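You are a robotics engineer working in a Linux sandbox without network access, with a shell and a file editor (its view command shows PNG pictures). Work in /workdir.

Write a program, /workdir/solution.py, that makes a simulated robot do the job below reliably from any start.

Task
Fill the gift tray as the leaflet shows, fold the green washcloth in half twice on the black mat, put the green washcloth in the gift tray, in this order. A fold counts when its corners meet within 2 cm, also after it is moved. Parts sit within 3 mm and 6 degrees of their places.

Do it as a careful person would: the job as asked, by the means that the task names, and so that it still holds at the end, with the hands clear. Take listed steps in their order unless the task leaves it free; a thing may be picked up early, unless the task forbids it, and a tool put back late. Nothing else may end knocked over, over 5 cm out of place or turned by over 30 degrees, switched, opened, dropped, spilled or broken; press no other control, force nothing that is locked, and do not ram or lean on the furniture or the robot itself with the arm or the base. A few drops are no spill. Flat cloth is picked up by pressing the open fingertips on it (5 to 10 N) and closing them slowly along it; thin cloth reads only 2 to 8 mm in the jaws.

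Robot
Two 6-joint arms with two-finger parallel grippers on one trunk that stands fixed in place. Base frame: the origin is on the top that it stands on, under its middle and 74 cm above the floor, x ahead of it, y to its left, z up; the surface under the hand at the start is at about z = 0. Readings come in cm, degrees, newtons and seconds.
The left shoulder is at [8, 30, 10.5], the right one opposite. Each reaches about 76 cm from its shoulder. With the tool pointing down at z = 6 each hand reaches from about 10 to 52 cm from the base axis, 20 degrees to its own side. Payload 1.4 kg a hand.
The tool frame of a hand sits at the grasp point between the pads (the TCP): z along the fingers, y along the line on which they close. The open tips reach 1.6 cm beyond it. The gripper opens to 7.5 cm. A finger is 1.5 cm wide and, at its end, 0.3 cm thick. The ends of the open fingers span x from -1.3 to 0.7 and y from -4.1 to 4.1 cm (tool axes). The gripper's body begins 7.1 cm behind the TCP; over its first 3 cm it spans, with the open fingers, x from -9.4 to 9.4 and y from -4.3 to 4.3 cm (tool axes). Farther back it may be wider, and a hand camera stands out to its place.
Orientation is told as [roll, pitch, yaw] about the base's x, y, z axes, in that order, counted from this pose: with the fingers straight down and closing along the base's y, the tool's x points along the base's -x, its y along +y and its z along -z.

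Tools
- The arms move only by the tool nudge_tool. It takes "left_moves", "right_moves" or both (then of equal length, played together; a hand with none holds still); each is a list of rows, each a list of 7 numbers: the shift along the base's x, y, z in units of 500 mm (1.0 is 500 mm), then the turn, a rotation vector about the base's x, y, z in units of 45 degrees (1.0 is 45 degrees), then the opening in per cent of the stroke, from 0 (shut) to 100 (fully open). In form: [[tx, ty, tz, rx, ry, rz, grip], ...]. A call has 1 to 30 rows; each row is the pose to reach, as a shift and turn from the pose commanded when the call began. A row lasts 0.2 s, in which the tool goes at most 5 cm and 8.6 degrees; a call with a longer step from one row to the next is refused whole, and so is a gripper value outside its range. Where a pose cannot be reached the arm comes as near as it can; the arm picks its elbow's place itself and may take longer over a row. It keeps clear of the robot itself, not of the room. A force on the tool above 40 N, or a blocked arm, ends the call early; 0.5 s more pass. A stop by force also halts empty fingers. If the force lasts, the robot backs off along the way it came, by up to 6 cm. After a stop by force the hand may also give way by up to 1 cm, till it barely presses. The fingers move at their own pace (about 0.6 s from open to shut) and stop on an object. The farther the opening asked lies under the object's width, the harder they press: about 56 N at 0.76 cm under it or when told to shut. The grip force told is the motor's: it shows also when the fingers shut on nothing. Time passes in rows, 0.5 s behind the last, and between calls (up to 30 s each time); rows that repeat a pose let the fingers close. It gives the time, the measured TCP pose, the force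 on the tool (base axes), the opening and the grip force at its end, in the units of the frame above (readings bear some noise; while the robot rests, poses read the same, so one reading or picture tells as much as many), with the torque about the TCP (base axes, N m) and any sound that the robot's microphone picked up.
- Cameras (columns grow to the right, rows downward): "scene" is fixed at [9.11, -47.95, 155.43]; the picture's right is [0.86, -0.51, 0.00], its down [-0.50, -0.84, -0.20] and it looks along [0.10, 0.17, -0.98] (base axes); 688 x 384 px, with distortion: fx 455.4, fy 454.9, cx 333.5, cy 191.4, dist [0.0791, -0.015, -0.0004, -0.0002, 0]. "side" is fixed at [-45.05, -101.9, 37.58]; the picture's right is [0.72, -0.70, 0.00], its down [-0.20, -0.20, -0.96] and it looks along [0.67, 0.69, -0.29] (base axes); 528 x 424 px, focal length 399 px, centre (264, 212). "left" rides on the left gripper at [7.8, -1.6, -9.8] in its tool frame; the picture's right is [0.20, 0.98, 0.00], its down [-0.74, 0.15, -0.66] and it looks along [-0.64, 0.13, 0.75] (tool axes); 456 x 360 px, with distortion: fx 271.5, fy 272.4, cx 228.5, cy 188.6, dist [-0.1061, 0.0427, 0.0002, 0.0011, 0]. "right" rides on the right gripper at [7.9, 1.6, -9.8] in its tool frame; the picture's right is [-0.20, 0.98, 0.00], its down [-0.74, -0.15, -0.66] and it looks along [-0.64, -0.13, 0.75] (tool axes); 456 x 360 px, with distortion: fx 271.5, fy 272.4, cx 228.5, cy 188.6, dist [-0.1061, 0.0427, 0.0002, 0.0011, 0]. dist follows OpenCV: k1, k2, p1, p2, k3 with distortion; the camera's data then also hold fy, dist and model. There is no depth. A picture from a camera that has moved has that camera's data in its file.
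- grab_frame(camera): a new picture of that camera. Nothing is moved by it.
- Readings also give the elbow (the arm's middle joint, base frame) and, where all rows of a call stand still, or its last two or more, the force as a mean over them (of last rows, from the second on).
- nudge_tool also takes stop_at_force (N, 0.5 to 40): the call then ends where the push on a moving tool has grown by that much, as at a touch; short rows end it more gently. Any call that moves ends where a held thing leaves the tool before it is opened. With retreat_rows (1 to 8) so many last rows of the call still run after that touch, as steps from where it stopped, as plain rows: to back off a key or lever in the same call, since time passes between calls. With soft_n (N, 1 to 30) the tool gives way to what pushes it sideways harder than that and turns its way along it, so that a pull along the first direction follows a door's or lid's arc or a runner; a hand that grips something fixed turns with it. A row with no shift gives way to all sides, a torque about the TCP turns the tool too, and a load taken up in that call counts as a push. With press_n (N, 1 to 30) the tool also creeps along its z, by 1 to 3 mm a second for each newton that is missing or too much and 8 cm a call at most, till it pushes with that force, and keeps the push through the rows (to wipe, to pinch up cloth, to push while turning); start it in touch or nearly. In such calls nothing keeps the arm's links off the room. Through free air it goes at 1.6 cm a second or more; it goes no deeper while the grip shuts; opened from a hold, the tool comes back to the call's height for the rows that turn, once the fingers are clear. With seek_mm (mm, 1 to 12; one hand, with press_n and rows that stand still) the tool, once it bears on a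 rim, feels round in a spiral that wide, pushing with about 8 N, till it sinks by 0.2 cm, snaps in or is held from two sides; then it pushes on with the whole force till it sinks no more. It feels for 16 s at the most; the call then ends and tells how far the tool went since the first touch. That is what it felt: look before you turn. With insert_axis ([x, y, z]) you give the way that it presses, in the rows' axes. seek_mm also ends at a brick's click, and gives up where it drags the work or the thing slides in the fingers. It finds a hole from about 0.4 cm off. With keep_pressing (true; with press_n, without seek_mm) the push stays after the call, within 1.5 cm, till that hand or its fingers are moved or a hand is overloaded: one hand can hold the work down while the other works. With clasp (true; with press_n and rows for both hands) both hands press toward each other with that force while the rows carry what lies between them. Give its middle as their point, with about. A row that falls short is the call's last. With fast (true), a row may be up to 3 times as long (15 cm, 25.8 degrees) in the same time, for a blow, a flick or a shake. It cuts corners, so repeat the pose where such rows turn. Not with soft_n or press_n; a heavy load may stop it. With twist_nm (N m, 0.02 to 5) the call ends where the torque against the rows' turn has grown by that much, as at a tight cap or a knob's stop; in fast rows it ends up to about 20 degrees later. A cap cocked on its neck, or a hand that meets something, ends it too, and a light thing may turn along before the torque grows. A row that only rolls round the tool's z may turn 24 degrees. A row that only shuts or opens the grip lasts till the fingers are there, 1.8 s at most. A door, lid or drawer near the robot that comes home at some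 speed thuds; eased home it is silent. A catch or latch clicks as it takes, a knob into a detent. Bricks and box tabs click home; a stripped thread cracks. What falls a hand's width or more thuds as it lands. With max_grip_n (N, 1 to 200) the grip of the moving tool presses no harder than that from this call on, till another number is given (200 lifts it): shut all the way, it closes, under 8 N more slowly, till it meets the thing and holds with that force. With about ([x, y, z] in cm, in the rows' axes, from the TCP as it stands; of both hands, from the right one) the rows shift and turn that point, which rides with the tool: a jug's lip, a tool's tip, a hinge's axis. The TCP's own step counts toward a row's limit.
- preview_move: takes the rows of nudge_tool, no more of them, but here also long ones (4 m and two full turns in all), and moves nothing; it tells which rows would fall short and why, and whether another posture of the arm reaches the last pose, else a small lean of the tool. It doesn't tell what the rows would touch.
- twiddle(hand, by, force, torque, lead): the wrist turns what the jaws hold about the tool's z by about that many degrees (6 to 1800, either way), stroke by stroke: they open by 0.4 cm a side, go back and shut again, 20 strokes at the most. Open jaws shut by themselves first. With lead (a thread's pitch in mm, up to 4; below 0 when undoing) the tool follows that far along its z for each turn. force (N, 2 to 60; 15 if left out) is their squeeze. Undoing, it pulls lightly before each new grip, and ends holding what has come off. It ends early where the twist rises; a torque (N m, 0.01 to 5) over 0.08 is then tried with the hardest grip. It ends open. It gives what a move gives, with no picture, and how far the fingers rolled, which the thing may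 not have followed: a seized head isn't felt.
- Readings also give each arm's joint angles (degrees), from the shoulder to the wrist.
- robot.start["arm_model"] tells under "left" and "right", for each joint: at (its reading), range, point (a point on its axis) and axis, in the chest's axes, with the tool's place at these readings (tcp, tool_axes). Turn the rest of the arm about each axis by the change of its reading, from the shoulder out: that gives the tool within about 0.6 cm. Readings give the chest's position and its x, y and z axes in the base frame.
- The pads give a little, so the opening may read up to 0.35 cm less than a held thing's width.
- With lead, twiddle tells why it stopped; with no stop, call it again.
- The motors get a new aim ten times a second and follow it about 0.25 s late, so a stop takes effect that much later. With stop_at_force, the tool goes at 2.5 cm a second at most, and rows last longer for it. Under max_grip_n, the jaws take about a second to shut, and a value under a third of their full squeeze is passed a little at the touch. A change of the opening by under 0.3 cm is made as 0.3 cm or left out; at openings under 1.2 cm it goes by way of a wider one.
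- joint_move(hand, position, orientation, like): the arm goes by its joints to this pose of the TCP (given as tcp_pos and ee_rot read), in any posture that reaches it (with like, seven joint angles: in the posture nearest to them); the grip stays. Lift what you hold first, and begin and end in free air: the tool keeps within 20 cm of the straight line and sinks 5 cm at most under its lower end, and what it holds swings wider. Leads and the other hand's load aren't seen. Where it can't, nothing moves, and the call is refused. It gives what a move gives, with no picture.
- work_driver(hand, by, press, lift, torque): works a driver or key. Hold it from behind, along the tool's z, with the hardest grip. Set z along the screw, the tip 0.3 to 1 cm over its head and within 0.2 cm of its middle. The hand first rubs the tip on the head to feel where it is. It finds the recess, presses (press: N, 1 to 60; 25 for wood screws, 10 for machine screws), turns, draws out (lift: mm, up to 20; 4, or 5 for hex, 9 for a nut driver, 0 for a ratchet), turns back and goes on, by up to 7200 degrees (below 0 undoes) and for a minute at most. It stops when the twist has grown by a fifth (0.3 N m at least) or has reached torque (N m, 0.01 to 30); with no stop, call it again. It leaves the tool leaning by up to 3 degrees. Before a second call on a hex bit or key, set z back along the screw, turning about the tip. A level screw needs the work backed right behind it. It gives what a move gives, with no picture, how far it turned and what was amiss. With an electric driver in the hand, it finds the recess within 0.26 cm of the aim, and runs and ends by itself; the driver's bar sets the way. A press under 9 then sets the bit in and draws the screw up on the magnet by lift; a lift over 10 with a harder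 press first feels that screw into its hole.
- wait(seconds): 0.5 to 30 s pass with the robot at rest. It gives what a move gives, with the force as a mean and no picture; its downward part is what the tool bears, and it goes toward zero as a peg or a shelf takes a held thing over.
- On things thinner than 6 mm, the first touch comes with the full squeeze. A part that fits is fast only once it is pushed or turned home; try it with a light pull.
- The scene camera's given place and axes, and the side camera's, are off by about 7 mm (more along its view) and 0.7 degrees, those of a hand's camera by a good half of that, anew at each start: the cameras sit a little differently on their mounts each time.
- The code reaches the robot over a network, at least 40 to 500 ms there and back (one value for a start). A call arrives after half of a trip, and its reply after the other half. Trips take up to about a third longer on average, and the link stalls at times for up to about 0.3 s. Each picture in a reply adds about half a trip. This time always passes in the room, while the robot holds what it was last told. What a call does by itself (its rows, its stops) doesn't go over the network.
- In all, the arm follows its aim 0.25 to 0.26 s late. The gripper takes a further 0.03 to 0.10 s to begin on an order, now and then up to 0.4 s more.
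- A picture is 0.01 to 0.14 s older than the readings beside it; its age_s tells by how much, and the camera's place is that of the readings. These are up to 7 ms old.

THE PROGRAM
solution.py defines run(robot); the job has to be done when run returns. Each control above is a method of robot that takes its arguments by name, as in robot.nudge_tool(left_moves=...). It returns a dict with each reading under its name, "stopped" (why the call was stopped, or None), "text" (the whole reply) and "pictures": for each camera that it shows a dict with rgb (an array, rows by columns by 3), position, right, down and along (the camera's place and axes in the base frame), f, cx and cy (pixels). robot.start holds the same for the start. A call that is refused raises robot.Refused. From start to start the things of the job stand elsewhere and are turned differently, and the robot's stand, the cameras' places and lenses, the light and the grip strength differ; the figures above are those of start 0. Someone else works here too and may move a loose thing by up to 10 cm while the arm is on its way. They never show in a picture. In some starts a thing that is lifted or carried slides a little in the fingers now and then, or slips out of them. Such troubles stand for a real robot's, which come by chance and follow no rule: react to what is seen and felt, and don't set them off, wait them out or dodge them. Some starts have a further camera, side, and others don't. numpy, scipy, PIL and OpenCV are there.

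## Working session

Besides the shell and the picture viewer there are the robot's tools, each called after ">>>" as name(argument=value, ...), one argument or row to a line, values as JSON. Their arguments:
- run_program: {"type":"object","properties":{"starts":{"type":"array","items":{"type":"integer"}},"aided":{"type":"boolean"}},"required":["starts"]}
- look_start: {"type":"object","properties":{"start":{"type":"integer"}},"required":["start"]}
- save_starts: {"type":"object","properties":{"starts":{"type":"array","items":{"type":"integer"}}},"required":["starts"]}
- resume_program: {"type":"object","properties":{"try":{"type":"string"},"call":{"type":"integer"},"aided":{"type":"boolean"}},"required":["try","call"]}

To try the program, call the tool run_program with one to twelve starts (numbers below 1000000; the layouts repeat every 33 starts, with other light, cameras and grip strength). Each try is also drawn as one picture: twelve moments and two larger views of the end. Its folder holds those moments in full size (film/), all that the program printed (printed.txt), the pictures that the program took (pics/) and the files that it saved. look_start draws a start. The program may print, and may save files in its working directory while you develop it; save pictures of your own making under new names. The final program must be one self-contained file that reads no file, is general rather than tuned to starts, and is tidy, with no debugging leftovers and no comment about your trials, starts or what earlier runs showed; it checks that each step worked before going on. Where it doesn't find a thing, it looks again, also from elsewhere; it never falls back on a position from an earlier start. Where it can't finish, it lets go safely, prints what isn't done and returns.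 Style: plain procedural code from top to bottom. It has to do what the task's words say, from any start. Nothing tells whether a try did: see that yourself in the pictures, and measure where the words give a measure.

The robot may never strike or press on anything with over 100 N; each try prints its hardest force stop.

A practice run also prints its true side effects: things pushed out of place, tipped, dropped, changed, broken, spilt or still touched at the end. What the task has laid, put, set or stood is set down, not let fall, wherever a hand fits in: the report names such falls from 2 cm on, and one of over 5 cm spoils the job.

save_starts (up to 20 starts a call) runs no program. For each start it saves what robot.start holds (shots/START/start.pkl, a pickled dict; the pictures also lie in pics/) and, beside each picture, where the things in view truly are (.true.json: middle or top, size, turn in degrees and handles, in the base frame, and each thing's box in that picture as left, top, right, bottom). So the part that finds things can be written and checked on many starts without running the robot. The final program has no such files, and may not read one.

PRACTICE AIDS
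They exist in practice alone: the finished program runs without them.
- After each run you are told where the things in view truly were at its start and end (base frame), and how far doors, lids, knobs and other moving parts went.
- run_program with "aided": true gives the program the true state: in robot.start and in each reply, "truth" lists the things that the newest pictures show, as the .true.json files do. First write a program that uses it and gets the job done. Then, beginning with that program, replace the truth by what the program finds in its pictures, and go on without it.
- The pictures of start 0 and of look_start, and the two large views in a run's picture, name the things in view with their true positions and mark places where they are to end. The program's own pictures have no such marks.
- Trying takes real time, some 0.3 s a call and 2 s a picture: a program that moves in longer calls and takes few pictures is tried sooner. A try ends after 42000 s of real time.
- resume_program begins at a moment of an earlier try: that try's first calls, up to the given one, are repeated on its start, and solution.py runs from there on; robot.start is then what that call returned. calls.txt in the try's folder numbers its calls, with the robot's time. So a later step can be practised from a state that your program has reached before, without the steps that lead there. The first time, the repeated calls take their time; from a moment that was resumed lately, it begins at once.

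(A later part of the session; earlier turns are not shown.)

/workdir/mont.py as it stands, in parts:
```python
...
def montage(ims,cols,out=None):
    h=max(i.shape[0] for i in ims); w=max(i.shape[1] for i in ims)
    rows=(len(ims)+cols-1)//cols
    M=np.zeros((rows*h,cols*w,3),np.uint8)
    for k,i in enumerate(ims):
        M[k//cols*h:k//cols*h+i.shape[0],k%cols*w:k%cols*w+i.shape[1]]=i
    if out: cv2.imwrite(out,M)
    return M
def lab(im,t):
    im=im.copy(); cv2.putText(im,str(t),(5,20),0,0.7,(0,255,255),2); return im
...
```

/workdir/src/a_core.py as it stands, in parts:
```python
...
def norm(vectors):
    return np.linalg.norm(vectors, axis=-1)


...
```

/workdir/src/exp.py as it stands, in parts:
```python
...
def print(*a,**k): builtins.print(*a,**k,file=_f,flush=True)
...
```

>>> run_program(
  starts=[459,460,461,462,463,464,465,466,467,475,481,486],
  aided=false,
)

```text
start 459: the program ran to its end; ended at 375 s after 222 calls; force stops 0; side effects: none; picture: runs/051_start459/film.png
truly, at the start (base frame, cm): votive glass middle [26.3, -50.9, 1.8], turned 161.0 degrees; pink votive candle middle [10.4, -58.5, 3.4], turned -88.0 degrees; votive glass middle [40.9, -67.8, 1.8], turned 107.0 degrees; cream votive candle middle [48.3, -51.0, 3.4], turned -24.0 degrees; votive glass middle [41.2, -59.8, 1.8], turned -81.0 degrees; purple votive candle middle [19.1, -70.6, 3.4], turned -178.0 degrees; votive glass middle [32.3, -68.2, 1.8], turned -158.0 degrees; blue votive candle middle [40.4, -51.7, 3.4], turned -88.0 degrees; green washcloth middle [29.9, 1.4, 0.6], its own corners [[14.9, 15.6, 0.6], [15.6, -12.5, 0.6], [44.0, -12.3, 0.6], [43.3, 15.8, 0.6]], 100% lying open; black mat top [29.8, 1.5, 0.3], turned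 -90.0 degrees; gift tray top [28.8, -28.4, 0.6], turned -90.0 degrees; probe thermometer middle [9.4, -80.0, 0.9], turned 0.0 degrees; jar lid middle [12.2, -88.8, 8.4], turned -150.0 degrees; gift tray middle [28.8, -32.0, 1.4], turned -90.0 degrees; candle jar middle [12.2, -88.8, 4.5], turned -150.0 degrees; copper tray middle [9.5, -89.5, 0.7], turned -88.0 degrees
truly, at the end (base frame, cm): votive glass middle [37.7, -42.3, 3.4], turned -151.0 degrees; pink votive candle middle [19.8, -42.3, 5.5], turned -4.0 degrees; votive glass middle [19.8, -42.3, 3.4], turned 156.0 degrees; cream votive candle middle [25.7, -42.3, 5.5], turned 3.0 degrees; votive glass middle [25.7, -42.2, 3.4], turned -24.0 degrees; purple votive candle middle [31.9, -42.2, 5.5], turned -101.0 degrees; votive glass middle [31.8, -42.3, 3.4], turned -116.0 degrees; blue votive candle middle [37.8, -42.2, 5.5], turned -55.0 degrees; green washcloth middle [28.9, -27.2, 2.0], its own corners [[24.3, -33.8, 4.0], [23.8, -34.7, 0.9], [23.8, -35.1, 1.4], [23.9, -35.5, 1.8]], 27% lying open; black mat top [29.8, 1.5, 0.3], turned -90.0 degrees; gift tray top [28.8, -28.4, 0.6], turned -90.0 degrees; probe thermometer middle [9.4, -80.0, 0.9], turned 0.0 degrees; jar lid middle [12.2, -88.8, 8.4], turned -150.0 degrees; candle jar middle [12.2, -88.8, 4.5], turned -150.0 degrees; gift tray middle [28.8, -32.0, 1.4], turned -90.0 degrees; copper tray middle [9.5, -89.5, 0.7], turned -88.0 degrees
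truly, parts that move: unit button slides from 0 (shut) to 1 (open) mm: -0 at the start, -0 to -0 on the way, -0 at the end; hold button slides from 0 (shut) to 1 (open) mm: -0 at the start, -0 to -0 on the way, -0 at the end
Done: the tray is filled and the folded washcloth lies in it.

start 460: the program ran to its end; ended at 483 s after 265 calls; force stops 0; side effects: none; picture: runs/051_start460/film.png
truly, at the start (base frame, cm): votive glass middle [6.4, -58.5, 1.8], turned 107.0 degrees; pink votive candle middle [22.9, -53.4, 3.4], turned -84.0 degrees; votive glass middle [37.6, -54.0, 1.8], turned -66.0 degrees; cream votive candle middle [4.7, -44.6, 3.4], turned -29.0 degrees; votive glass middle [24.7, -60.5, 1.8], turned -116.0 degrees; purple votive candle middle [52.7, -53.3, 3.4], turned 80.0 degrees; votive glass middle [49.3, -63.8, 1.8], turned 21.0 degrees; blue votive candle middle [33.9, -67.1, 3.4], turned 113.0 degrees; green washcloth middle [29.9, 1.4, 0.6], its own corners [[14.9, 15.6, 0.6], [15.6, -12.5, 0.6], [44.0, -12.3, 0.6], [43.3, 15.8, 0.6]], 100% lying open; black mat top [29.8, 1.5, 0.3], turned -90.0 degrees; gift tray top [28.8, -28.4, 0.6], turned -90.0 degrees; probe thermometer middle [9.4, -80.0, 0.9], turned 0.0 degrees; jar lid middle [12.2, -88.8, 8.4], turned -150.0 degrees; candle jar middle [12.2, -88.8, 4.5], turned -150.0 degrees; gift tray middle [28.8, -32.0, 1.4], turned -90.0 degrees; copper tray middle [9.5, -89.5, 0.7], turned -88.0 degrees
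truly, at the end (base frame, cm): votive glass middle [25.8, -42.4, 3.4], turned -162.0 degrees; pink votive candle middle [19.9, -42.2, 5.5], turned -28.0 degrees; votive glass middle [31.7, -42.4, 3.4], turned -34.0 degrees; cream votive candle middle [25.9, -42.3, 5.5], turned 87.0 degrees; votive glass middle [37.8, -42.3, 3.4], turned -57.0 degrees; purple votive candle middle [31.7, -42.4, 5.5], turned 92.0 degrees; votive glass middle [19.8, -42.3, 3.4], turned 58.0 degrees; blue votive candle middle [37.8, -42.4, 5.5], turned 168.0 degrees; green washcloth middle [29.0, -27.4, 1.9], its own corners [[23.1, -33.8, 3.5], [22.7, -34.1, 0.9], [22.3, -33.9, 1.7], [23.5, -35.2, 1.5]], 26% lying open; black mat top [29.8, 1.5, 0.3], turned -90.0 degrees; gift tray top [28.8, -28.4, 0.6], turned -90.0 degrees; probe thermometer middle [9.4, -80.0, 0.9], turned 0.0 degrees; jar lid middle [12.2, -88.8, 8.4], turned -150.0 degrees; candle jar middle [12.2, -88.8, 4.5], turned -150.0 degrees; gift tray middle [28.8, -32.0, 1.4], turned -90.0 degrees; copper tray middle [9.5, -89.5, 0.7], turned -88.0 degrees
truly, parts that move: unit button slides from 0 (shut) to 1 (open) mm: -0 at the start, -0 to -0 on the way, -0 at the end; hold button slides from 0 (shut) to 1 (open) mm: -0 at the start, -0 to -0 on the way, -0 at the end; power button slides from 0 (shut) to 1 (open) mm: -0 at the start, -0 to -0 on the way, -0 at the end; dial turns from 0 (shut) to 355 (open) degrees: 0 at the start, 0 to 0 on the way, 0 at the end
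Done: the tray is filled and the folded washcloth lies in it.

start 461: the program ran to its end; ended at 390 s after 236 calls; force stops 0; side effects: none; picture: runs/051_start461/film.png
truly, at the start (base frame, cm): votive glass middle [6.6, -61.7, 1.8], turned 54.0 degrees; pink votive candle middle [28.3, -56.4, 3.4], turned -27.0 degrees; votive glass middle [37.4, -64.8, 1.8], turned 26.0 degrees; cream votive candle middle [7.7, -46.2, 3.4], turned 87.0 degrees; votive glass middle [26.0, -71.5, 1.8], turned -13.0 degrees; purple votive candle middle [48.9, -50.2, 3.4], turned -93.0 degrees; votive glass middle [57.6, -52.9, 1.8], turned 99.0 degrees; blue votive candle middle [38.7, -50.5, 3.4], turned 155.0 degrees; green washcloth middle [29.9, 1.4, 0.6], its own corners [[14.9, 15.6, 0.6], [15.6, -12.5, 0.6], [44.0, -12.3, 0.6], [43.3, 15.8, 0.6]], 100% lying open; black mat top [29.8, 1.5, 0.3], turned -90.0 degrees; gift tray top [28.8, -28.4, 0.6], turned -90.0 degrees; probe thermometer middle [9.4, -80.0, 0.9], turned 0.0 degrees; jar lid middle [12.2, -88.8, 8.4], turned -150.0 degrees; candle jar middle [12.2, -88.8, 4.5], turned -150.0 degrees; copper tray middle [9.5, -89.5, 0.7], turned -88.0 degrees; gift tray middle [28.8, -32.0, 1.4], turned -90.0 degrees
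truly, at the end (base frame, cm): votive glass middle [37.8, -42.3, 3.4], turned 144.0 degrees; pink votive candle middle [19.8, -42.2, 5.5], turned 24.0 degrees; votive glass middle [25.7, -42.3, 3.4], turned 75.0 degrees; cream votive candle middle [25.7, -42.3, 5.5], turned -178.0 degrees; votive glass middle [31.8, -42.4, 3.4], turned 53.0 degrees; purple votive candle middle [31.8, -42.4, 5.5], turned -39.0 degrees; votive glass middle [19.8, -42.2, 3.4], turned 63.0 degrees; blue votive candle middle [37.7, -42.3, 5.5], turned -171.0 degrees; green washcloth middle [28.9, -27.1, 2.0], its own corners [[23.2, -34.4, 3.6], [23.4, -34.2, 0.9], [22.9, -34.0, 1.8], [23.4, -34.9, 2.1]], 26% lying open; black mat top [29.8, 1.5, 0.3], turned -90.0 degrees; gift tray top [28.8, -28.4, 0.6], turned -90.0 degrees; probe thermometer middle [9.4, -80.0, 0.9], turned 0.0 degrees; jar lid middle [12.2, -88.8, 8.4], turned -150.0 degrees; candle jar middle [12.2, -88.8, 4.5], turned -150.0 degrees; gift tray middle [28.8, -32.0, 1.4], turned -90.0 degrees; copper tray middle [9.5, -89.5, 0.7], turned -88.0 degrees
truly, parts that move: unit button slides from 0 (shut) to 1 (open) mm: -0 at the start, -0 to -0 on the way, -0 at the end; hold button slides from 0 (shut) to 1 (open) mm: -0 at the start, -0 to -0 on the way, -0 at the end; power button slides from 0 (shut) to 1 (open) mm: -0 at the start, -0 to -0 on the way, -0 at the end
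Done: the tray is filled and the folded washcloth lies in it.

start 462: the program ran to its end; ended at 544 s after 258 calls; force stops 0; side effects: none; picture: runs/051_start462/film.png
truly, at the start (base frame, cm): votive glass middle [7.7, -47.7, 1.8], turned 134.0 degrees; pink votive candle middle [33.8, -69.8, 3.4], turned -14.0 degrees; votive glass middle [26.7, -51.7, 1.8], turned -12.0 degrees; cream votive candle middle [0.6, -60.6, 3.4], turned -79.0 degrees; votive glass middle [47.1, -71.1, 1.8], turned 94.0 degrees; purple votive candle middle [42.2, -52.3, 3.4], turned -54.0 degrees; votive glass middle [55.6, -55.0, 1.8], turned 164.0 degrees; blue votive candle middle [17.2, -70.5, 3.4], turned 107.0 degrees; green washcloth middle [29.9, 1.4, 0.6], its own corners [[14.9, 15.6, 0.6], [15.6, -12.5, 0.6], [44.0, -12.3, 0.6], [43.3, 15.8, 0.6]], 100% lying open; black mat top [29.8, 1.5, 0.3], turned -90.0 degrees; gift tray top [28.8, -28.4, 0.6], turned -90.0 degrees; probe thermometer middle [9.4, -80.0, 0.9], turned 0.0 degrees; jar lid middle [12.2, -88.8, 8.4], turned -150.0 degrees; candle jar middle [12.2, -88.8, 4.5], turned -150.0 degrees; gift tray middle [28.8, -32.0, 1.4], turned -90.0 degrees; copper tray middle [9.5, -89.5, 0.7], turned -88.0 degrees
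truly, at the end (base frame, cm): votive glass middle [31.8, -42.3, 3.4], turned -141.0 degrees; pink votive candle middle [19.8, -42.3, 5.5], turned 41.0 degrees; votive glass middle [37.8, -42.2, 3.4], turned 34.0 degrees; cream votive candle middle [25.8, -42.3, 5.5], turned 21.0 degrees; votive glass middle [19.7, -42.3, 3.4], turned 130.0 degrees; purple votive candle middle [31.8, -42.2, 5.5], turned -21.0 degrees; votive glass middle [25.8, -42.4, 3.4], turned -170.0 degrees; blue votive candle middle [37.8, -42.1, 5.5], turned -178.0 degrees; green washcloth middle [29.0, -27.6, 1.8], its own corners [[22.8, -34.0, 3.6], [23.0, -34.7, 0.9], [22.7, -34.4, 1.4], [22.9, -35.4, 1.5]], 26% lying open; black mat top [29.8, 1.5, 0.3], turned -90.0 degrees; gift tray top [28.8, -28.4, 0.6], turned -90.0 degrees; probe thermometer middle [9.4, -80.0, 0.9], turned 0.0 degrees; jar lid middle [12.2, -88.8, 8.4], turned -150.0 degrees; candle jar middle [12.2, -88.8, 4.5], turned -150.0 degrees; gift tray middle [28.8, -32.0, 1.4], turned -90.0 degrees; copper tray middle [9.5, -89.5, 0.7], turned -88.0 degrees
truly, parts that move: unit button slides from 0 (shut) to 1 (open) mm: -0 at the start, -0 to -0 on the way, -0 at the end; hold button slides from 0 (shut) to 1 (open) mm: -0 at the start, -0 to -0 on the way, -0 at the end; power button slides from 0 (shut) to 1 (open) mm: -0 at the start, -0 to -0 on the way, -0 at the end
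Done: the tray is filled and the folded washcloth lies in it.

start 463: the program ran to its end; ended at 410 s after 227 calls; force stops 0; side effects: none; picture: runs/051_start463/film.png
truly, at the start (base frame, cm): votive glass middle [18.6, -61.1, 1.8], turned -178.0 degrees; pink votive candle middle [31.1, -53.9, 3.4], turned 78.0 degrees; votive glass middle [23.5, -53.9, 1.8], turned -2.0 degrees; cream votive candle middle [37.6, -67.9, 3.4], turned 59.0 degrees; votive glass middle [4.7, -63.2, 1.8], turned 134.0 degrees; purple votive candle middle [21.5, -70.1, 3.4], turned 135.0 degrees; votive glass middle [49.9, -67.6, 1.8], turned 126.0 degrees; blue votive candle middle [44.4, -54.1, 3.4], turned 150.0 degrees; green washcloth middle [29.9, 1.4, 0.6], its own corners [[14.9, 15.6, 0.6], [15.6, -12.5, 0.6], [44.0, -12.3, 0.6], [43.3, 15.8, 0.6]], 100% lying open; black mat top [29.8, 1.5, 0.3], turned -90.0 degrees; gift tray top [28.8, -28.4, 0.6], turned -90.0 degrees; probe thermometer middle [9.4, -80.0, 0.9], turned 0.0 degrees; jar lid middle [12.2, -88.8, 8.4], turned -150.0 degrees; candle jar middle [12.2, -88.8, 4.5], turned -150.0 degrees; copper tray middle [9.5, -89.5, 0.7], turned -88.0 degrees; plastic beaker middle [4.9, -90.0, 3.5], turned -58.0 degrees
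truly, at the end (base frame, cm): votive glass middle [37.8, -42.2, 3.4], turned -110.0 degrees; pink votive candle middle [19.8, -42.2, 5.5], turned 122.0 degrees; votive glass middle [25.8, -42.2, 3.4], turned 2.0 degrees; cream votive candle middle [25.8, -42.3, 5.5], turned 90.0 degrees; votive glass middle [31.7, -42.3, 3.4], turned -132.0 degrees; purple votive candle middle [31.7, -42.2, 5.5], turned -156.0 degrees; votive glass middle [19.8, -42.3, 3.4], turned 143.0 degrees; blue votive candle middle [37.7, -42.1, 5.5], turned -178.0 degrees; green washcloth middle [29.1, -27.4, 2.0], its own corners [[23.8, -34.7, 3.3], [23.8, -34.9, 0.9], [23.4, -34.8, 1.6], [24.3, -35.4, 1.8]], 26% lying open; black mat top [29.8, 1.5, 0.3], turned -90.0 degrees; gift tray top [28.8, -28.4, 0.6], turned -90.0 degrees; probe thermometer middle [9.4, -80.0, 0.9], turned 0.0 degrees; jar lid middle [12.2, -88.8, 8.4], turned -150.0 degrees; candle jar middle [12.2, -88.8, 4.5], turned -150.0 degrees; gift tray middle [28.8, -32.0, 1.4], turned -90.0 degrees; copper tray middle [9.5, -89.5, 0.7], turned -88.0 degrees
truly, parts that move: unit button slides from 0 (shut) to 1 (open) mm: -0 at the start, -0 to -0 on the way, -0 at the end; hold button slides from 0 (shut) to 1 (open) mm: -0 at the start, -0 to -0 on the way, -0 at the end; power button slides from 0 (shut) to 1 (open) mm: -0 at the start, -0 to -0 on the way, -0 at the end
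Done: the tray is filled and the folded washcloth lies in it.

start 464: the program ran to its end; ended at 448 s after 223 calls; force stops 0; side effects: none; picture: runs/051_start464/film.png
truly, at the start (base frame, cm): votive glass middle [9.1, -58.2, 1.8], turned 98.0 degrees; pink votive candle middle [1.6, -66.6, 3.4], turned 9.0 degrees; votive glass middle [25.5, -62.6, 1.8], turned -44.0 degrees; cream votive candle middle [17.4, -52.9, 3.4], turned 138.0 degrees; votive glass middle [48.6, -56.4, 1.8], turned -52.0 degrees; purple votive candle middle [42.6, -66.8, 3.4], turned -61.0 degrees; votive glass middle [38.4, -51.4, 1.8], turned 173.0 degrees; blue votive candle middle [29.7, -54.4, 3.4], turned 44.0 degrees; green washcloth middle [29.9, 1.4, 0.6], its own corners [[14.9, 15.6, 0.6], [15.6, -12.5, 0.6], [44.0, -12.3, 0.6], [43.3, 15.8, 0.6]], 100% lying open; black mat top [29.8, 1.5, 0.3], turned -90.0 degrees; gift tray top [28.8, -28.4, 0.6], turned -90.0 degrees; probe thermometer middle [9.4, -80.0, 0.9], turned 0.0 degrees; jar lid middle [12.2, -88.8, 8.4], turned -150.0 degrees; candle jar middle [12.2, -88.8, 4.5], turned -150.0 degrees; copper tray middle [9.5, -89.5, 0.7], turned -88.0 degrees; plastic beaker middle [4.9, -90.0, 3.5], turned -58.0 degrees
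truly, at the end (base frame, cm): votive glass middle [25.7, -42.2, 3.4], turned -177.0 degrees; pink votive candle middle [19.8, -42.2, 5.5], turned 106.0 degrees; votive glass middle [37.7, -42.3, 3.4], turned 16.0 degrees; cream votive candle middle [25.6, -42.3, 5.5], turned -158.0 degrees; votive glass middle [19.8, -42.2, 3.4], turned -19.0 degrees; purple votive candle middle [31.7, -42.3, 5.5], turned -12.0 degrees; votive glass middle [31.7, -42.2, 3.4], turned -152.0 degrees; blue votive candle middle [37.7, -42.2, 5.5], turned 92.0 degrees; green washcloth middle [28.9, -27.0, 2.0], its own corners [[23.3, -34.3, 3.4], [23.7, -34.1, 0.9], [23.2, -34.7, 1.4], [23.5, -34.8, 1.9]], 26% lying open; black mat top [29.8, 1.5, 0.3], turned -90.0 degrees; gift tray top [28.8, -28.4, 0.6], turned -90.0 degrees; probe thermometer middle [9.4, -80.0, 0.9], turned 0.0 degrees; jar lid middle [12.2, -88.8, 8.4], turned -150.0 degrees; candle jar middle [12.2, -88.8, 4.5], turned -150.0 degrees; gift tray middle [28.8, -32.0, 1.4], turned -90.0 degrees; copper tray middle [9.5, -89.5, 0.7], turned -88.0 degrees
truly, parts that move: unit button slides from 0 (shut) to 1 (open) mm: -0 at the start, -0 to -0 on the way, -0 at the end; hold button slides from 0 (shut) to 1 (open) mm: -0 at the start, -0 to -0 on the way, -0 at the end; power button slides from 0 (shut) to 1 (open) mm: -0 at the start, -0 to -0 on the way, -0 at the end
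Done: the tray is filled and the folded washcloth lies in it.

start 465: the program ran to its end; ended at 461 s after 240 calls; force stops 0; side effects: none; picture: runs/051_start465/film.png
truly, at the start (base frame, cm): votive glass middle [23.8, -60.1, 1.8], turned -84.0 degrees; pink votive candle middle [26.3, -72.8, 3.4], turned 73.0 degrees; votive glass middle [16.4, -54.8, 1.8], turned -17.0 degrees; cream votive candle middle [4.7, -43.8, 3.4], turned -159.0 degrees; votive glass middle [38.2, -68.9, 1.8], turned -93.0 degrees; purple votive candle middle [31.1, -50.9, 3.4], turned 126.0 degrees; votive glass middle [59.6, -54.2, 1.8], turned -100.0 degrees; blue votive candle middle [13.4, -63.0, 3.4], turned 2.0 degrees; green washcloth middle [29.9, 1.4, 0.6], its own corners [[14.9, 15.6, 0.6], [15.6, -12.5, 0.6], [44.0, -12.3, 0.6], [43.3, 15.8, 0.6]], 100% lying open; black mat top [29.8, 1.5, 0.3], turned -90.0 degrees; gift tray top [28.8, -28.4, 0.6], turned -90.0 degrees; gift tray middle [28.8, -32.0, 1.4], turned -90.0 degrees; leaflet middle [56.7, -25.0, 13.3], turned -90.0 degrees; candle lid middle [72.8, -39.0, 8.2], turned 110.0 degrees; finished candle middle [72.8, -39.0, 4.3], turned 110.0 degrees; waxed wick middle [72.0, -55.9, 6.5], turned 90.0 degrees
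truly, at the end (base frame, cm): votive glass middle [37.8, -42.4, 3.4], turned -30.0 degrees; pink votive candle middle [19.8, -42.4, 5.5], turned 119.0 degrees; votive glass middle [31.8, -42.3, 3.4], turned 81.0 degrees; cream votive candle middle [25.8, -42.4, 5.5], turned -45.0 degrees; votive glass middle [25.8, -42.4, 3.4], turned -42.0 degrees; purple votive candle middle [31.8, -42.4, 5.5], turned 169.0 degrees; votive glass middle [19.7, -42.4, 3.4], turned -106.0 degrees; blue votive candle middle [37.7, -42.4, 5.5], turned 80.0 degrees; green washcloth middle [29.0, -27.0, 2.0], its own corners [[23.3, -34.2, 3.3], [23.4, -33.7, 0.9], [23.1, -34.4, 1.3], [23.1, -34.6, 1.8]], 26% lying open; black mat top [29.8, 1.5, 0.3], turned -90.0 degrees; gift tray top [28.7, -28.5, 0.6], turned -90.0 degrees; gift tray middle [28.8, -32.1, 1.4], turned -90.0 degrees; leaflet middle [56.7, -25.0, 13.3], turned -90.0 degrees; candle lid middle [72.8, -39.0, 8.2], turned 110.0 degrees; finished candle middle [72.8, -39.0, 4.3], turned 110.0 degrees; waxed wick middle [72.0, -55.9, 6.5], turned 90.0 degrees
truly, parts that move: unit button slides from 0 (shut) to 1 (open) mm: -0 at the start, -0 to -0 on the way, -0 at the end; hold button slides from 0 (shut) to 1 (open) mm: -0 at the start, -0 to -0 on the way, -0 at the end; power button slides from 0 (shut) to 1 (open) mm: -0 at the start, -0 to -0 on the way, -0 at the end
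The cream candle has slipped out of the hand.
Done: the tray is filled and the folded washcloth lies in it.

start 466: the program ran to its end; ended at 389 s after 228 calls; force stops 0; side effects: none; picture: runs/051_start466/film.png
truly, at the start (base frame, cm): votive glass middle [38.4, -58.1, 1.8], turned 178.0 degrees; pink votive candle middle [18.3, -58.5, 3.4], turned -116.0 degrees; votive glass middle [27.6, -54.5, 1.8], turned 91.0 degrees; cream votive candle middle [10.5, -67.3, 3.4], turned 68.0 degrees; votive glass middle [32.3, -68.3, 1.8], turned -134.0 degrees; purple votive candle middle [0.5, -45.8, 3.4], turned 48.0 degrees; votive glass middle [49.9, -64.0, 1.8], turned 133.0 degrees; blue votive candle middle [46.8, -55.6, 3.4], turned -12.0 degrees; green washcloth middle [29.9, 1.4, 0.6], its own corners [[14.9, 15.6, 0.6], [15.6, -12.5, 0.6], [44.0, -12.3, 0.6], [43.3, 15.8, 0.6]], 100% lying open; black mat top [29.8, 1.5, 0.3], turned -90.0 degrees; gift tray top [28.8, -28.4, 0.6], turned -90.0 degrees; probe thermometer middle [9.4, -80.0, 0.9], turned 0.0 degrees; jar lid middle [12.2, -88.8, 8.4], turned -150.0 degrees; candle jar middle [12.2, -88.8, 4.5], turned -150.0 degrees; gift tray middle [28.8, -32.0, 1.4], turned -90.0 degrees; copper tray middle [9.5, -89.5, 0.7], turned -88.0 degrees
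truly, at the end (base frame, cm): votive glass middle [31.8, -42.2, 3.4], turned -125.0 degrees; pink votive candle middle [19.8, -42.3, 5.5], turned -47.0 degrees; votive glass middle [37.8, -42.2, 3.4], turned 141.0 degrees; cream votive candle middle [25.7, -42.3, 5.5], turned 153.0 degrees; votive glass middle [25.7, -42.3, 3.4], turned -77.0 degrees; purple votive candle middle [31.7, -42.2, 5.5], turned 159.0 degrees; votive glass middle [19.8, -42.2, 3.4], turned 161.0 degrees; blue votive candle middle [37.7, -42.2, 5.5], turned 21.0 degrees; green washcloth middle [28.9, -27.0, 2.0], its own corners [[23.3, -34.1, 3.5], [23.5, -34.2, 0.9], [23.0, -34.3, 1.7], [23.7, -34.9, 1.8]], 26% lying open; black mat top [29.8, 1.5, 0.3], turned -90.0 degrees; gift tray top [28.8, -28.4, 0.6], turned -90.0 degrees; probe thermometer middle [9.4, -80.0, 0.9], turned 0.0 degrees; jar lid middle [12.2, -88.8, 8.4], turned -150.0 degrees; candle jar middle [12.2, -88.8, 4.5], turned -150.0 degrees; copper tray middle [9.5, -89.5, 0.7], turned -88.0 degrees; gift tray middle [28.8, -32.0, 1.4], turned -90.0 degrees
truly, parts that move: unit button slides from 0 (shut) to 1 (open) mm: -0 at the start, -0 to -0 on the way, -0 at the end; hold button slides from 0 (shut) to 1 (open) mm: -0 at the start, -0 to -0 on the way, -0 at the end; power button slides from 0 (shut) to 1 (open) mm: -0 at the start, -0 to -0 on the way, -0 at the end
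Done: the tray is filled and the folded washcloth lies in it.

start 467: the program ran to its end; ended at 498 s after 251 calls; force stops 0; side effects: none; picture: runs/051_start467/film.png
truly, at the start (base frame, cm): votive glass middle [11.6, -52.6, 1.8], turned 13.0 degrees; pink votive candle middle [46.2, -62.8, 3.4], turned 101.0 degrees; votive glass middle [7.1, -68.6, 1.8], turned 125.0 degrees; cream votive candle middle [4.0, -57.5, 3.4], turned -178.0 degrees; votive glass middle [36.8, -61.2, 1.8], turned -93.0 degrees; purple votive candle middle [43.3, -51.9, 3.4], turned -59.0 degrees; votive glass middle [28.4, -51.6, 1.8], turned -54.0 degrees; blue votive candle middle [36.7, -68.7, 3.4], turned -7.0 degrees; green washcloth middle [29.9, 1.4, 0.6], its own corners [[14.9, 15.6, 0.6], [15.6, -12.5, 0.6], [44.0, -12.3, 0.6], [43.3, 15.8, 0.6]], 100% lying open; black mat top [29.8, 1.5, 0.3], turned -90.0 degrees; gift tray top [28.8, -28.4, 0.6], turned -90.0 degrees; probe thermometer middle [9.4, -80.0, 0.9], turned 0.0 degrees; jar lid middle [12.2, -88.8, 8.4], turned -150.0 degrees; candle jar middle [12.2, -88.8, 4.5], turned -150.0 degrees; copper tray middle [9.5, -89.5, 0.7], turned -88.0 degrees; plastic beaker middle [4.9, -90.0, 3.5], turned -58.0 degrees
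truly, at the end (base frame, cm): votive glass middle [25.9, -42.3, 3.4], turned 86.0 degrees; pink votive candle middle [19.9, -42.4, 5.5], turned 139.0 degrees; votive glass middle [31.7, -42.3, 3.4], turned -147.0 degrees; cream votive candle middle [25.9, -42.3, 5.5], turned -85.0 degrees; votive glass middle [19.8, -42.3, 3.4], turned -8.0 degrees; purple votive candle middle [31.8, -42.3, 5.5], turned -30.0 degrees; votive glass middle [37.8, -42.3, 3.4], turned -11.0 degrees; blue votive candle middle [37.8, -42.3, 5.5], turned 65.0 degrees; green washcloth middle [29.4, -27.4, 1.8], its own corners [[23.2, -33.8, 3.7], [23.5, -34.3, 0.9], [23.3, -34.2, 1.5], [23.4, -35.2, 1.5]], 26% lying open; black mat top [29.8, 1.5, 0.3], turned -90.0 degrees; gift tray top [28.8, -28.4, 0.6], turned -90.0 degrees; probe thermometer middle [9.4, -80.0, 0.9], turned 0.0 degrees; jar lid middle [12.2, -88.8, 8.4], turned -150.0 degrees; candle jar middle [12.2, -88.8, 4.5], turned -150.0 degrees; copper tray middle [9.5, -89.5, 0.7], turned -88.0 degrees; plastic beaker middle [4.9, -90.0, 3.5], turned -58.0 degrees
truly, parts that move: unit button slides from 0 (shut) to 1 (open) mm: -0 at the start, -0 to -0 on the way, -0 at the end; hold button slides from 0 (shut) to 1 (open) mm: -0 at the start, -0 to -0 on the way, -0 at the end; power button slides from 0 (shut) to 1 (open) mm: -0 at the start, -0 to -0 on the way, -0 at the end
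Done: the tray is filled and the folded washcloth lies in it.

start 475: the program ran to its end; ended at 440 s after 260 calls; force stops 0; side effects: none; picture: runs/051_start475/film.png
truly, at the start (base frame, cm): votive glass middle [11.4, -13.8, 1.8], turned 115.0 degrees; pink votive candle middle [21.2, -30.0, 3.4], turned 126.0 degrees; votive glass middle [27.4, -20.6, 1.8], turned 86.0 degrees; cream votive candle middle [40.4, -20.9, 3.4], turned -73.0 degrees; votive glass middle [54.9, -22.4, 1.8], turned 16.0 degrees; purple votive candle middle [33.2, -41.9, 3.4], turned 178.0 degrees; votive glass middle [31.2, -30.9, 1.8], turned 52.0 degrees; blue votive candle middle [22.0, -37.7, 3.4], turned 178.0 degrees; green washcloth middle [29.9, 31.4, 0.6], its own corners [[14.9, 45.6, 0.6], [15.6, 17.5, 0.6], [44.0, 17.7, 0.6], [43.3, 45.8, 0.6]], 100% lying open; black mat top [29.8, 31.5, 0.3], turned -90.0 degrees; gift tray top [28.8, 1.6, 0.6], turned -90.0 degrees; leaflet middle [56.3, 6.6, 13.3], turned -91.0 degrees; gift tray middle [28.8, -2.0, 1.4], turned -90.0 degrees; waxed wick middle [72.0, -30.7, 6.5], turned 90.0 degrees; waxed wick middle [72.0, -25.9, 6.5], turned 90.0 degrees; waxed wick middle [72.0, -35.5, 6.5], turned 90.0 degrees
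truly, at the end (base frame, cm): votive glass middle [31.7, -12.3, 3.4], turned 56.0 degrees; pink votive candle middle [19.7, -12.4, 5.5], turned 146.0 degrees; votive glass middle [19.8, -12.4, 3.4], turned 18.0 degrees; cream votive candle middle [25.7, -12.5, 5.5], turned -87.0 degrees; votive glass middle [25.8, -12.4, 3.4], turned 7.0 degrees; purple votive candle middle [31.7, -12.4, 5.5], turned -153.0 degrees; votive glass middle [37.7, -12.3, 3.4], turned 54.0 degrees; blue votive candle middle [37.7, -12.4, 5.5], turned -170.0 degrees; green washcloth middle [29.4, 3.5, 1.9], its own corners [[23.2, -2.7, 3.5], [23.2, -3.2, 0.9], [23.2, -3.0, 1.7], [23.2, -4.2, 2.0]], 26% lying open; black mat top [29.8, 31.5, 0.3], turned -90.0 degrees; gift tray top [28.8, 1.5, 0.6], turned -90.0 degrees; gift tray middle [28.8, -2.1, 1.4], turned -90.0 degrees; leaflet middle [56.3, 6.6, 13.3], turned -91.0 degrees; waxed wick middle [72.0, -30.7, 6.5], turned 90.0 degrees; waxed wick middle [72.0, -25.9, 6.5], turned 90.0 degrees; waxed wick middle [72.0, -35.5, 6.5], turned 90.0 degrees
truly, parts that move: power button slides from 0 (shut) to 1 (open) mm: -0 at the start, -0 to -0 on the way, -0 at the end; unit button slides from 0 (shut) to 1 (open) mm: -0 at the start, -0 to -0 on the way, -0 at the end; hold button slides from 0 (shut) to 1 (open) mm: -0 at the start, -0 to -0 on the way, -0 at the end
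The blue candle has slipped out of the hand.
Done: the tray is filled and the folded washcloth lies in it.

start 481: the program ran to its end; ended at 477 s after 272 calls; force stops 0; side effects: none; picture: runs/051_start481/film.png
truly, at the start (base frame, cm): votive glass middle [35.7, -24.2, 1.8], turned 9.0 degrees; pink votive candle middle [19.0, -39.6, 3.4], turned 53.0 degrees; votive glass middle [44.7, -40.7, 1.8], turned -91.0 degrees; cream votive candle middle [49.3, -26.6, 3.4], turned 111.0 degrees; votive glass middle [24.9, -22.3, 1.8], turned 18.0 degrees; purple votive candle middle [16.7, -24.6, 3.4], turned 151.0 degrees; votive glass middle [11.7, -13.1, 1.8], turned 172.0 degrees; blue votive candle middle [-4.0, -13.9, 3.4], turned -118.0 degrees; green washcloth middle [29.9, 31.4, 0.6], its own corners [[14.9, 45.6, 0.6], [15.6, 17.5, 0.6], [44.0, 17.7, 0.6], [43.3, 45.8, 0.6]], 100% lying open; black mat top [29.8, 31.5, 0.3], turned -90.0 degrees; gift tray top [28.8, 1.6, 0.6], turned -90.0 degrees; gift tray middle [28.8, -2.0, 1.4], turned -90.0 degrees; leaflet middle [56.7, 5.0, 13.3], turned -90.0 degrees; waxed wick middle [72.0, -30.7, 6.5], turned 90.0 degrees; waxed wick middle [72.0, -25.9, 6.5], turned 90.0 degrees; waxed wick middle [72.0, -35.5, 6.5], turned 90.0 degrees
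truly, at the end (base frame, cm): votive glass middle [37.8, -12.3, 3.4], turned -2.0 degrees; pink votive candle middle [19.9, -12.3, 5.5], turned 97.0 degrees; votive glass middle [31.8, -12.3, 3.4], turned -76.0 degrees; cream votive candle middle [25.9, -12.3, 5.5], turned 86.0 degrees; votive glass middle [25.8, -12.3, 3.4], turned -4.0 degrees; purple votive candle middle [31.9, -12.3, 5.5], turned 155.0 degrees; votive glass middle [19.8, -12.3, 3.4], turned 141.0 degrees; blue votive candle middle [37.9, -12.3, 5.5], turned 107.0 degrees; green washcloth middle [29.3, 3.4, 2.2], its own corners [[23.9, -3.4, 5.0], [24.0, -1.9, 0.9], [23.5, -4.1, 2.2], [23.8, -4.1, 2.8]], 25% lying open; black mat top [29.8, 31.5, 0.3], turned -90.0 degrees; gift tray top [28.8, 1.6, 0.6], turned -90.0 degrees; gift tray middle [28.8, -2.0, 1.4], turned -90.0 degrees; leaflet middle [56.7, 5.0, 13.3], turned -90.0 degrees; waxed wick middle [72.0, -30.7, 6.5], turned 90.0 degrees; waxed wick middle [72.0, -25.9, 6.5], turned 90.0 degrees; waxed wick middle [72.0, -35.5, 6.5], turned 90.0 degrees
truly, parts that move: power button slides from 0 (shut) to 1 (open) mm: -0 at the start, -0 to -0 on the way, -0 at the end; unit button slides from 0 (shut) to 1 (open) mm: -0 at the start, -0 to -0 on the way, -0 at the end; hold button slides from 0 (shut) to 1 (open) mm: -0 at the start, -0 to -0 on the way, -0 at the end
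Done: the tray is filled and the folded washcloth lies in it.

start 486: the program ran to its end; ended at 545 s after 250 calls; force stops 0; side effects: none; picture: runs/051_start486/film.png
truly, at the start (base frame, cm): votive glass middle [41.0, -30.2, 1.8], turned -65.0 degrees; pink votive candle middle [24.4, -38.7, 3.4], turned -125.0 degrees; votive glass middle [58.9, -28.3, 1.8], turned 29.0 degrees; cream votive candle middle [9.3, -12.8, 3.4], turned 41.0 degrees; votive glass middle [33.8, -42.2, 1.8], turned 137.0 degrees; purple votive candle middle [50.1, -20.2, 3.4], turned 82.0 degrees; votive glass middle [41.8, -22.2, 1.8], turned 89.0 degrees; blue votive candle middle [26.7, -23.9, 3.4], turned -41.0 degrees; green washcloth middle [30.2, 30.5, 0.6], its own corners [[15.0, 44.4, 0.6], [16.2, 16.3, 0.6], [44.5, 17.1, 0.6], [43.4, 45.2, 0.6]], 100% lying open; black mat top [29.8, 31.5, 0.3], turned -90.0 degrees; gift tray top [28.8, 1.6, 0.6], turned -90.0 degrees; gift tray middle [28.8, -2.0, 1.4], turned -90.0 degrees; leaflet middle [56.7, 5.0, 13.3], turned -90.0 degrees; waxed wick middle [72.0, -30.7, 6.5], turned 90.0 degrees; waxed wick middle [72.0, -25.9, 6.5], turned 90.0 degrees; waxed wick middle [72.0, -35.5, 6.5], turned 90.0 degrees
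truly, at the end (base frame, cm): votive glass middle [25.7, -12.4, 3.4], turned -64.0 degrees; pink votive candle middle [19.9, -12.3, 5.5], turned -101.0 degrees; votive glass middle [19.9, -12.4, 3.4], turned 31.0 degrees; cream votive candle middle [25.7, -12.4, 5.5], turned -36.0 degrees; votive glass middle [37.7, -12.4, 3.4], turned 161.0 degrees; purple votive candle middle [31.7, -12.2, 5.5], turned 38.0 degrees; votive glass middle [31.7, -12.3, 3.4], turned 66.0 degrees; blue votive candle middle [37.6, -12.4, 5.5], turned -57.0 degrees; green washcloth middle [28.7, 3.8, 2.2], its own corners [[23.8, -3.7, 3.0], [24.2, -2.9, 0.9], [23.6, -3.9, 1.2], [24.3, -4.6, 1.1]], 25% lying open; black mat top [29.8, 31.5, 0.3], turned -90.0 degrees; gift tray top [28.8, 1.6, 0.6], turned -90.0 degrees; gift tray middle [28.8, -2.0, 1.4], turned -90.0 degrees; leaflet middle [56.8, 5.1, 13.3], turned -90.0 degrees; waxed wick middle [72.0, -30.7, 6.5], turned 90.0 degrees; waxed wick middle [72.0, -25.9, 6.5], turned 90.0 degrees; waxed wick middle [72.0, -35.5, 6.5], turned 90.0 degrees
truly, parts that move: power button slides from 0 (shut) to 1 (open) mm: -0 at the start, -0 to -0 on the way, -0 at the end; unit button slides from 0 (shut) to 1 (open) mm: -0 at the start, -0 to -0 on the way, -0 at the end; hold button slides from 0 (shut) to 1 (open) mm: -0 at the start, -0 to -0 on the way, -0 at the end
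Done: the tray is filled and the folded washcloth lies in it.
```

```bash
cd /workdir; cat > t119.py <<'EOF'
import numpy as np, itertools
C = {
459:[[24.3, -33.8, 4.0], [23.8, -34.7, 0.9], [23.8, -35.1, 1.4], [23.9, -35.5, 1.8]],
460:[[23.1, -33.8, 3.5], [22.7, -34.1, 0.9], [22.3, -33.9, 1.7], [23.5, -35.2, 1.5]],
461:[[23.2, -34.4, 3.6], [23.4, -34.2, 0.9], [22.9, -34.0, 1.8], [23.4, -34.9, 2.1]],
462:[[22.8, -34.0, 3.6], [23.0, -34.7, 0.9], [22.7, -34.4, 1.4], [22.9, -35.4, 1.5]],
463:[[23.8, -34.7, 3.3], [23.8, -34.9, 0.9], [23.4, -34.8, 1.6], [24.3, -35.4, 1.8]],
464:[[23.3, -34.3, 3.4], [23.7, -34.1, 0.9], [23.2, -34.7, 1.4], [23.5, -34.8, 1.9]],
465:[[23.3, -34.2, 3.3], [23.4, -33.7, 0.9], [23.1, -34.4, 1.3], [23.1, -34.6, 1.8]],
466:[[23.3, -34.1, 3.5], [23.5, -34.2, 0.9], [23.0, -34.3, 1.7], [23.7, -34.9, 1.8]],
467:[[23.2, -33.8, 3.7], [23.5, -34.3, 0.9], [23.3, -34.2, 1.5], [23.4, -35.2, 1.5]],
475:[[23.2, -2.7, 3.5], [23.2, -3.2, 0.9], [23.2, -3.0, 1.7], [23.2, -4.2, 2.0]],
481:[[23.9, -3.4, 5.0], [24.0, -1.9, 0.9], [23.5, -4.1, 2.2], [23.8, -4.1, 2.8]],
486:[[23.8, -3.7, 3.0], [24.2, -2.9, 0.9], [23.6, -3.9, 1.2], [24.3, -4.6, 1.1]]}
for s,c in C.items():
    c=np.array(c)
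    d2=max(np.linalg.norm(a[:2]-b[:2]) for a,b in itertools.combinations(c,2))
    d3=max(np.linalg.norm(a-b) for a,b in itertools.combinations(c,2))
    adj=[np.linalg.norm(c[i]-c[j]) for i,j in ((0,3),(1,2),(0,1),(3,2))]
    print(s,'2D %.2f 3D %.2f'%(d2,d3),np.round(adj,2))
EOF
python3 t119.py; tail -1 /tmp/r1.txt /tmp/r2.txt 2>/dev/null || (tail -n1 /tmp/r1.txt; tail -n1 /tmp/r2.txt); grep -h '!\|FAIL' /tmp/r1.txt /tmp/r2.txt
```

```text
459 2D 1.75 3D 3.27 [2.81 0.64 3.27 0.57]
460 2D 1.77 3D 2.65 [2.47 0.92 2.65 1.78]
461 2D 1.03 3D 2.71 [1.59 1.05 2.71 1.07]
462 2D 1.40 3D 2.80 [2.53 0.66 2.8  1.02]
463 2D 1.08 3D 2.41 [1.73 0.81 2.41 1.1 ]
464 2D 0.78 3D 2.54 [1.59 0.93 2.54 0.59]
465 2D 0.95 3D 2.45 [1.57 0.86 2.45 0.54]
466 2D 0.92 3D 2.61 [1.92 0.95 2.61 0.93]
467 2D 1.41 3D 2.86 [2.62 0.64 2.86 1.  ]
475 2D 1.50 3D 2.65 [2.12 0.82 2.65 1.24]
481 2D 2.26 3D 4.37 [2.31 2.6  4.37 0.67]
486 2D 1.70 3D 2.28 [2.16 1.2  2.28 0.99]
dy 0.0 N 150 bad 0 parks 256 tight 4
dy 30.0 N 100 bad 0 parks 100 tight 0
62 cr49!0.3@58.5,-50.9P pi25P
117 gl29P gl53!0.1@59.8,-50.2P bl41P
123 pu37P cr53!0.4@62.3,-50.5P
138 gl49!0.2@60.9,-50.4P pu29P
```

View /workdir/runs/051_start481/film.png

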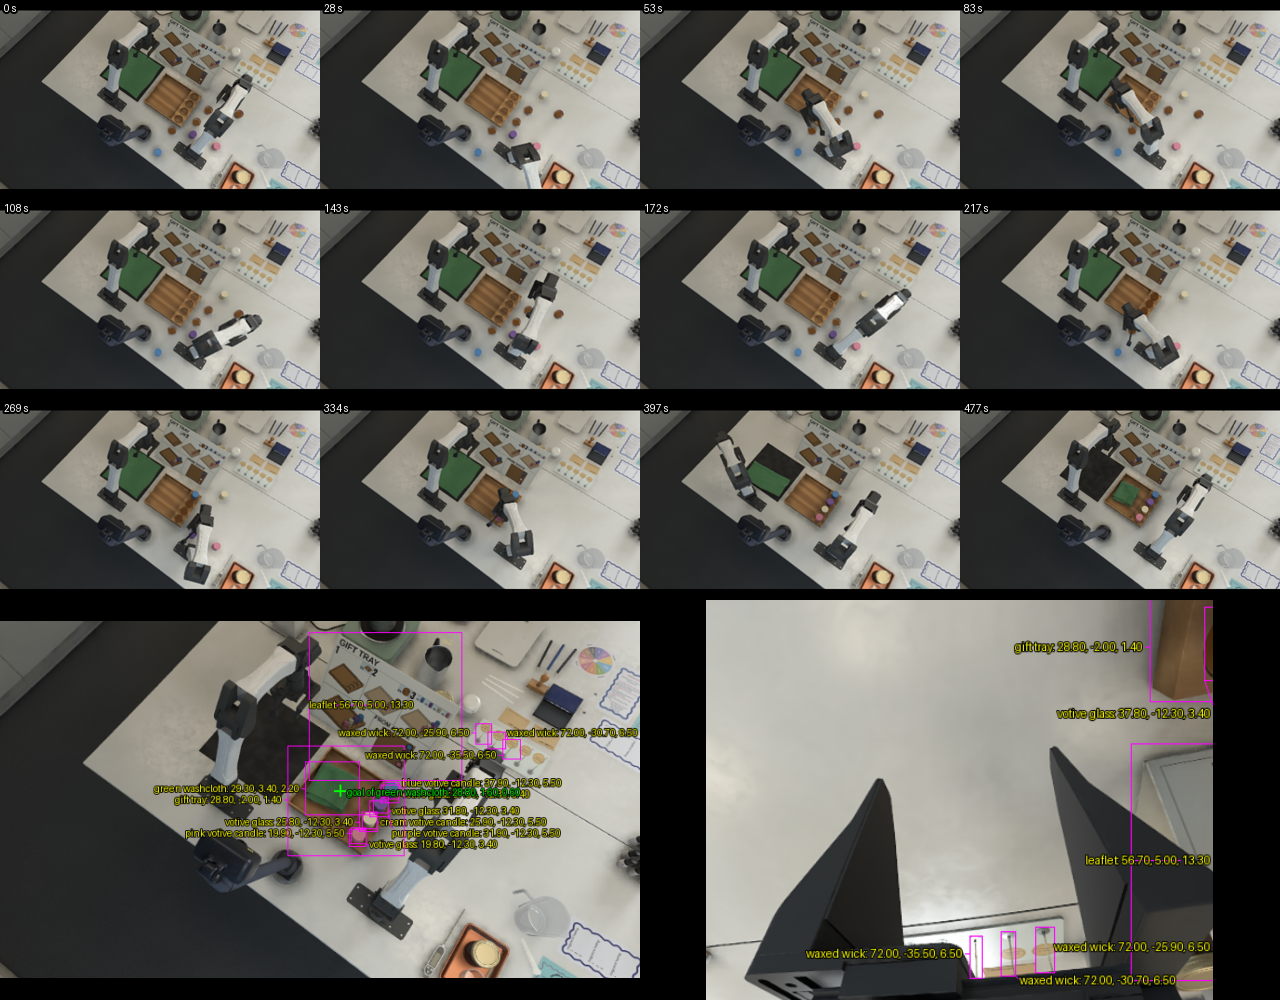

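```bash
cd /workdir; tail -n 42 runs/051_start481/calls.txt | cut -c1-170; ls runs/051_start481/pics | grep png | tail -n 16; cat mont.py | head -30
```

```text
231 411.9 s nudge_tool
232 413.4 s nudge_tool
233 416.2 s nudge_tool
234 419.2 s nudge_tool
235 419.3 s grab_frame
236 421.1 s nudge_tool
237 421.9 s nudge_tool
238 422.7 s nudge_tool
239 423.4 s nudge_tool
240 425.4 s nudge_tool
241 427.4 s nudge_tool
242 427.5 s grab_frame
243 432.0 s nudge_tool
244 432.1 s grab_frame
245 434.1 s nudge_tool
246 434.2 s grab_frame
247 436.3 s nudge_tool
248 436.3 s grab_frame
249 439.2 s nudge_tool
250 439.2 s grab_frame
251 440.6 s nudge_tool
252 441.9 s nudge_tool
253 442.6 s nudge_tool
254 443.4 s nudge_tool
255 445.0 s nudge_tool
256 447.9 s nudge_tool
257 451.1 s nudge_tool
258 453.1 s nudge_tool
259 454.1 s nudge_tool
260 456.4 s nudge_tool
261 457.8 s nudge_tool
262 460.4 s nudge_tool
263 460.5 s grab_frame
264 462.5 s nudge_tool
265 462.6 s grab_frame
266 465.2 s nudge_tool
267 468.4 s nudge_tool
268 468.5 s grab_frame
269 471.3 s nudge_tool
270 471.4 s grab_frame
271 475.2 s nudge_tool
272 476.8 s nudge_tool
248_right.png
259_left.png
261_left.png
263_left.png
265_left.png
267_left.png
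273_left.png
280_left.png
282_left.png
284_left.png
286_left.png
288_left.png
302_left.png
304_left.png
308_right.png
310_right.png
import cv2,numpy as np,pickle
def montage(ims,cols,out=None):
    h=max(i.shape[0] for i in ims); w=max(i.shape[1] for i in ims)
    rows=(len(ims)+cols-1)//cols
    M=np.zeros((rows*h,cols*w,3),np.uint8)
    for k,i in enumerate(ims):
        M[k//cols*h:k//cols*h+i.shape[0],k%cols*w:k%cols*w+i.shape[1]]=i
    if out: cv2.imwrite(out,M)
    return M
def lab(im,t):
    im=im.copy(); cv2.putText(im,str(t),(5,20),0,0.7,(0,255,255),2); return im
def start(s): return pickle.load(open(f'/workdir/shots/{s}/start.pkl','rb'))
```

```bash
cd /workdir; python3 -c "
from mont import *
d='runs/051_start481/pics/'
montage([lab(cv2.imread(d+n+'.png'),n) for n in ['280_left','284_left','286_left','288_left','302_left','304_left','308_right','310_right']],4,'/tmp/m.png')"
```

```text
(no output)
```

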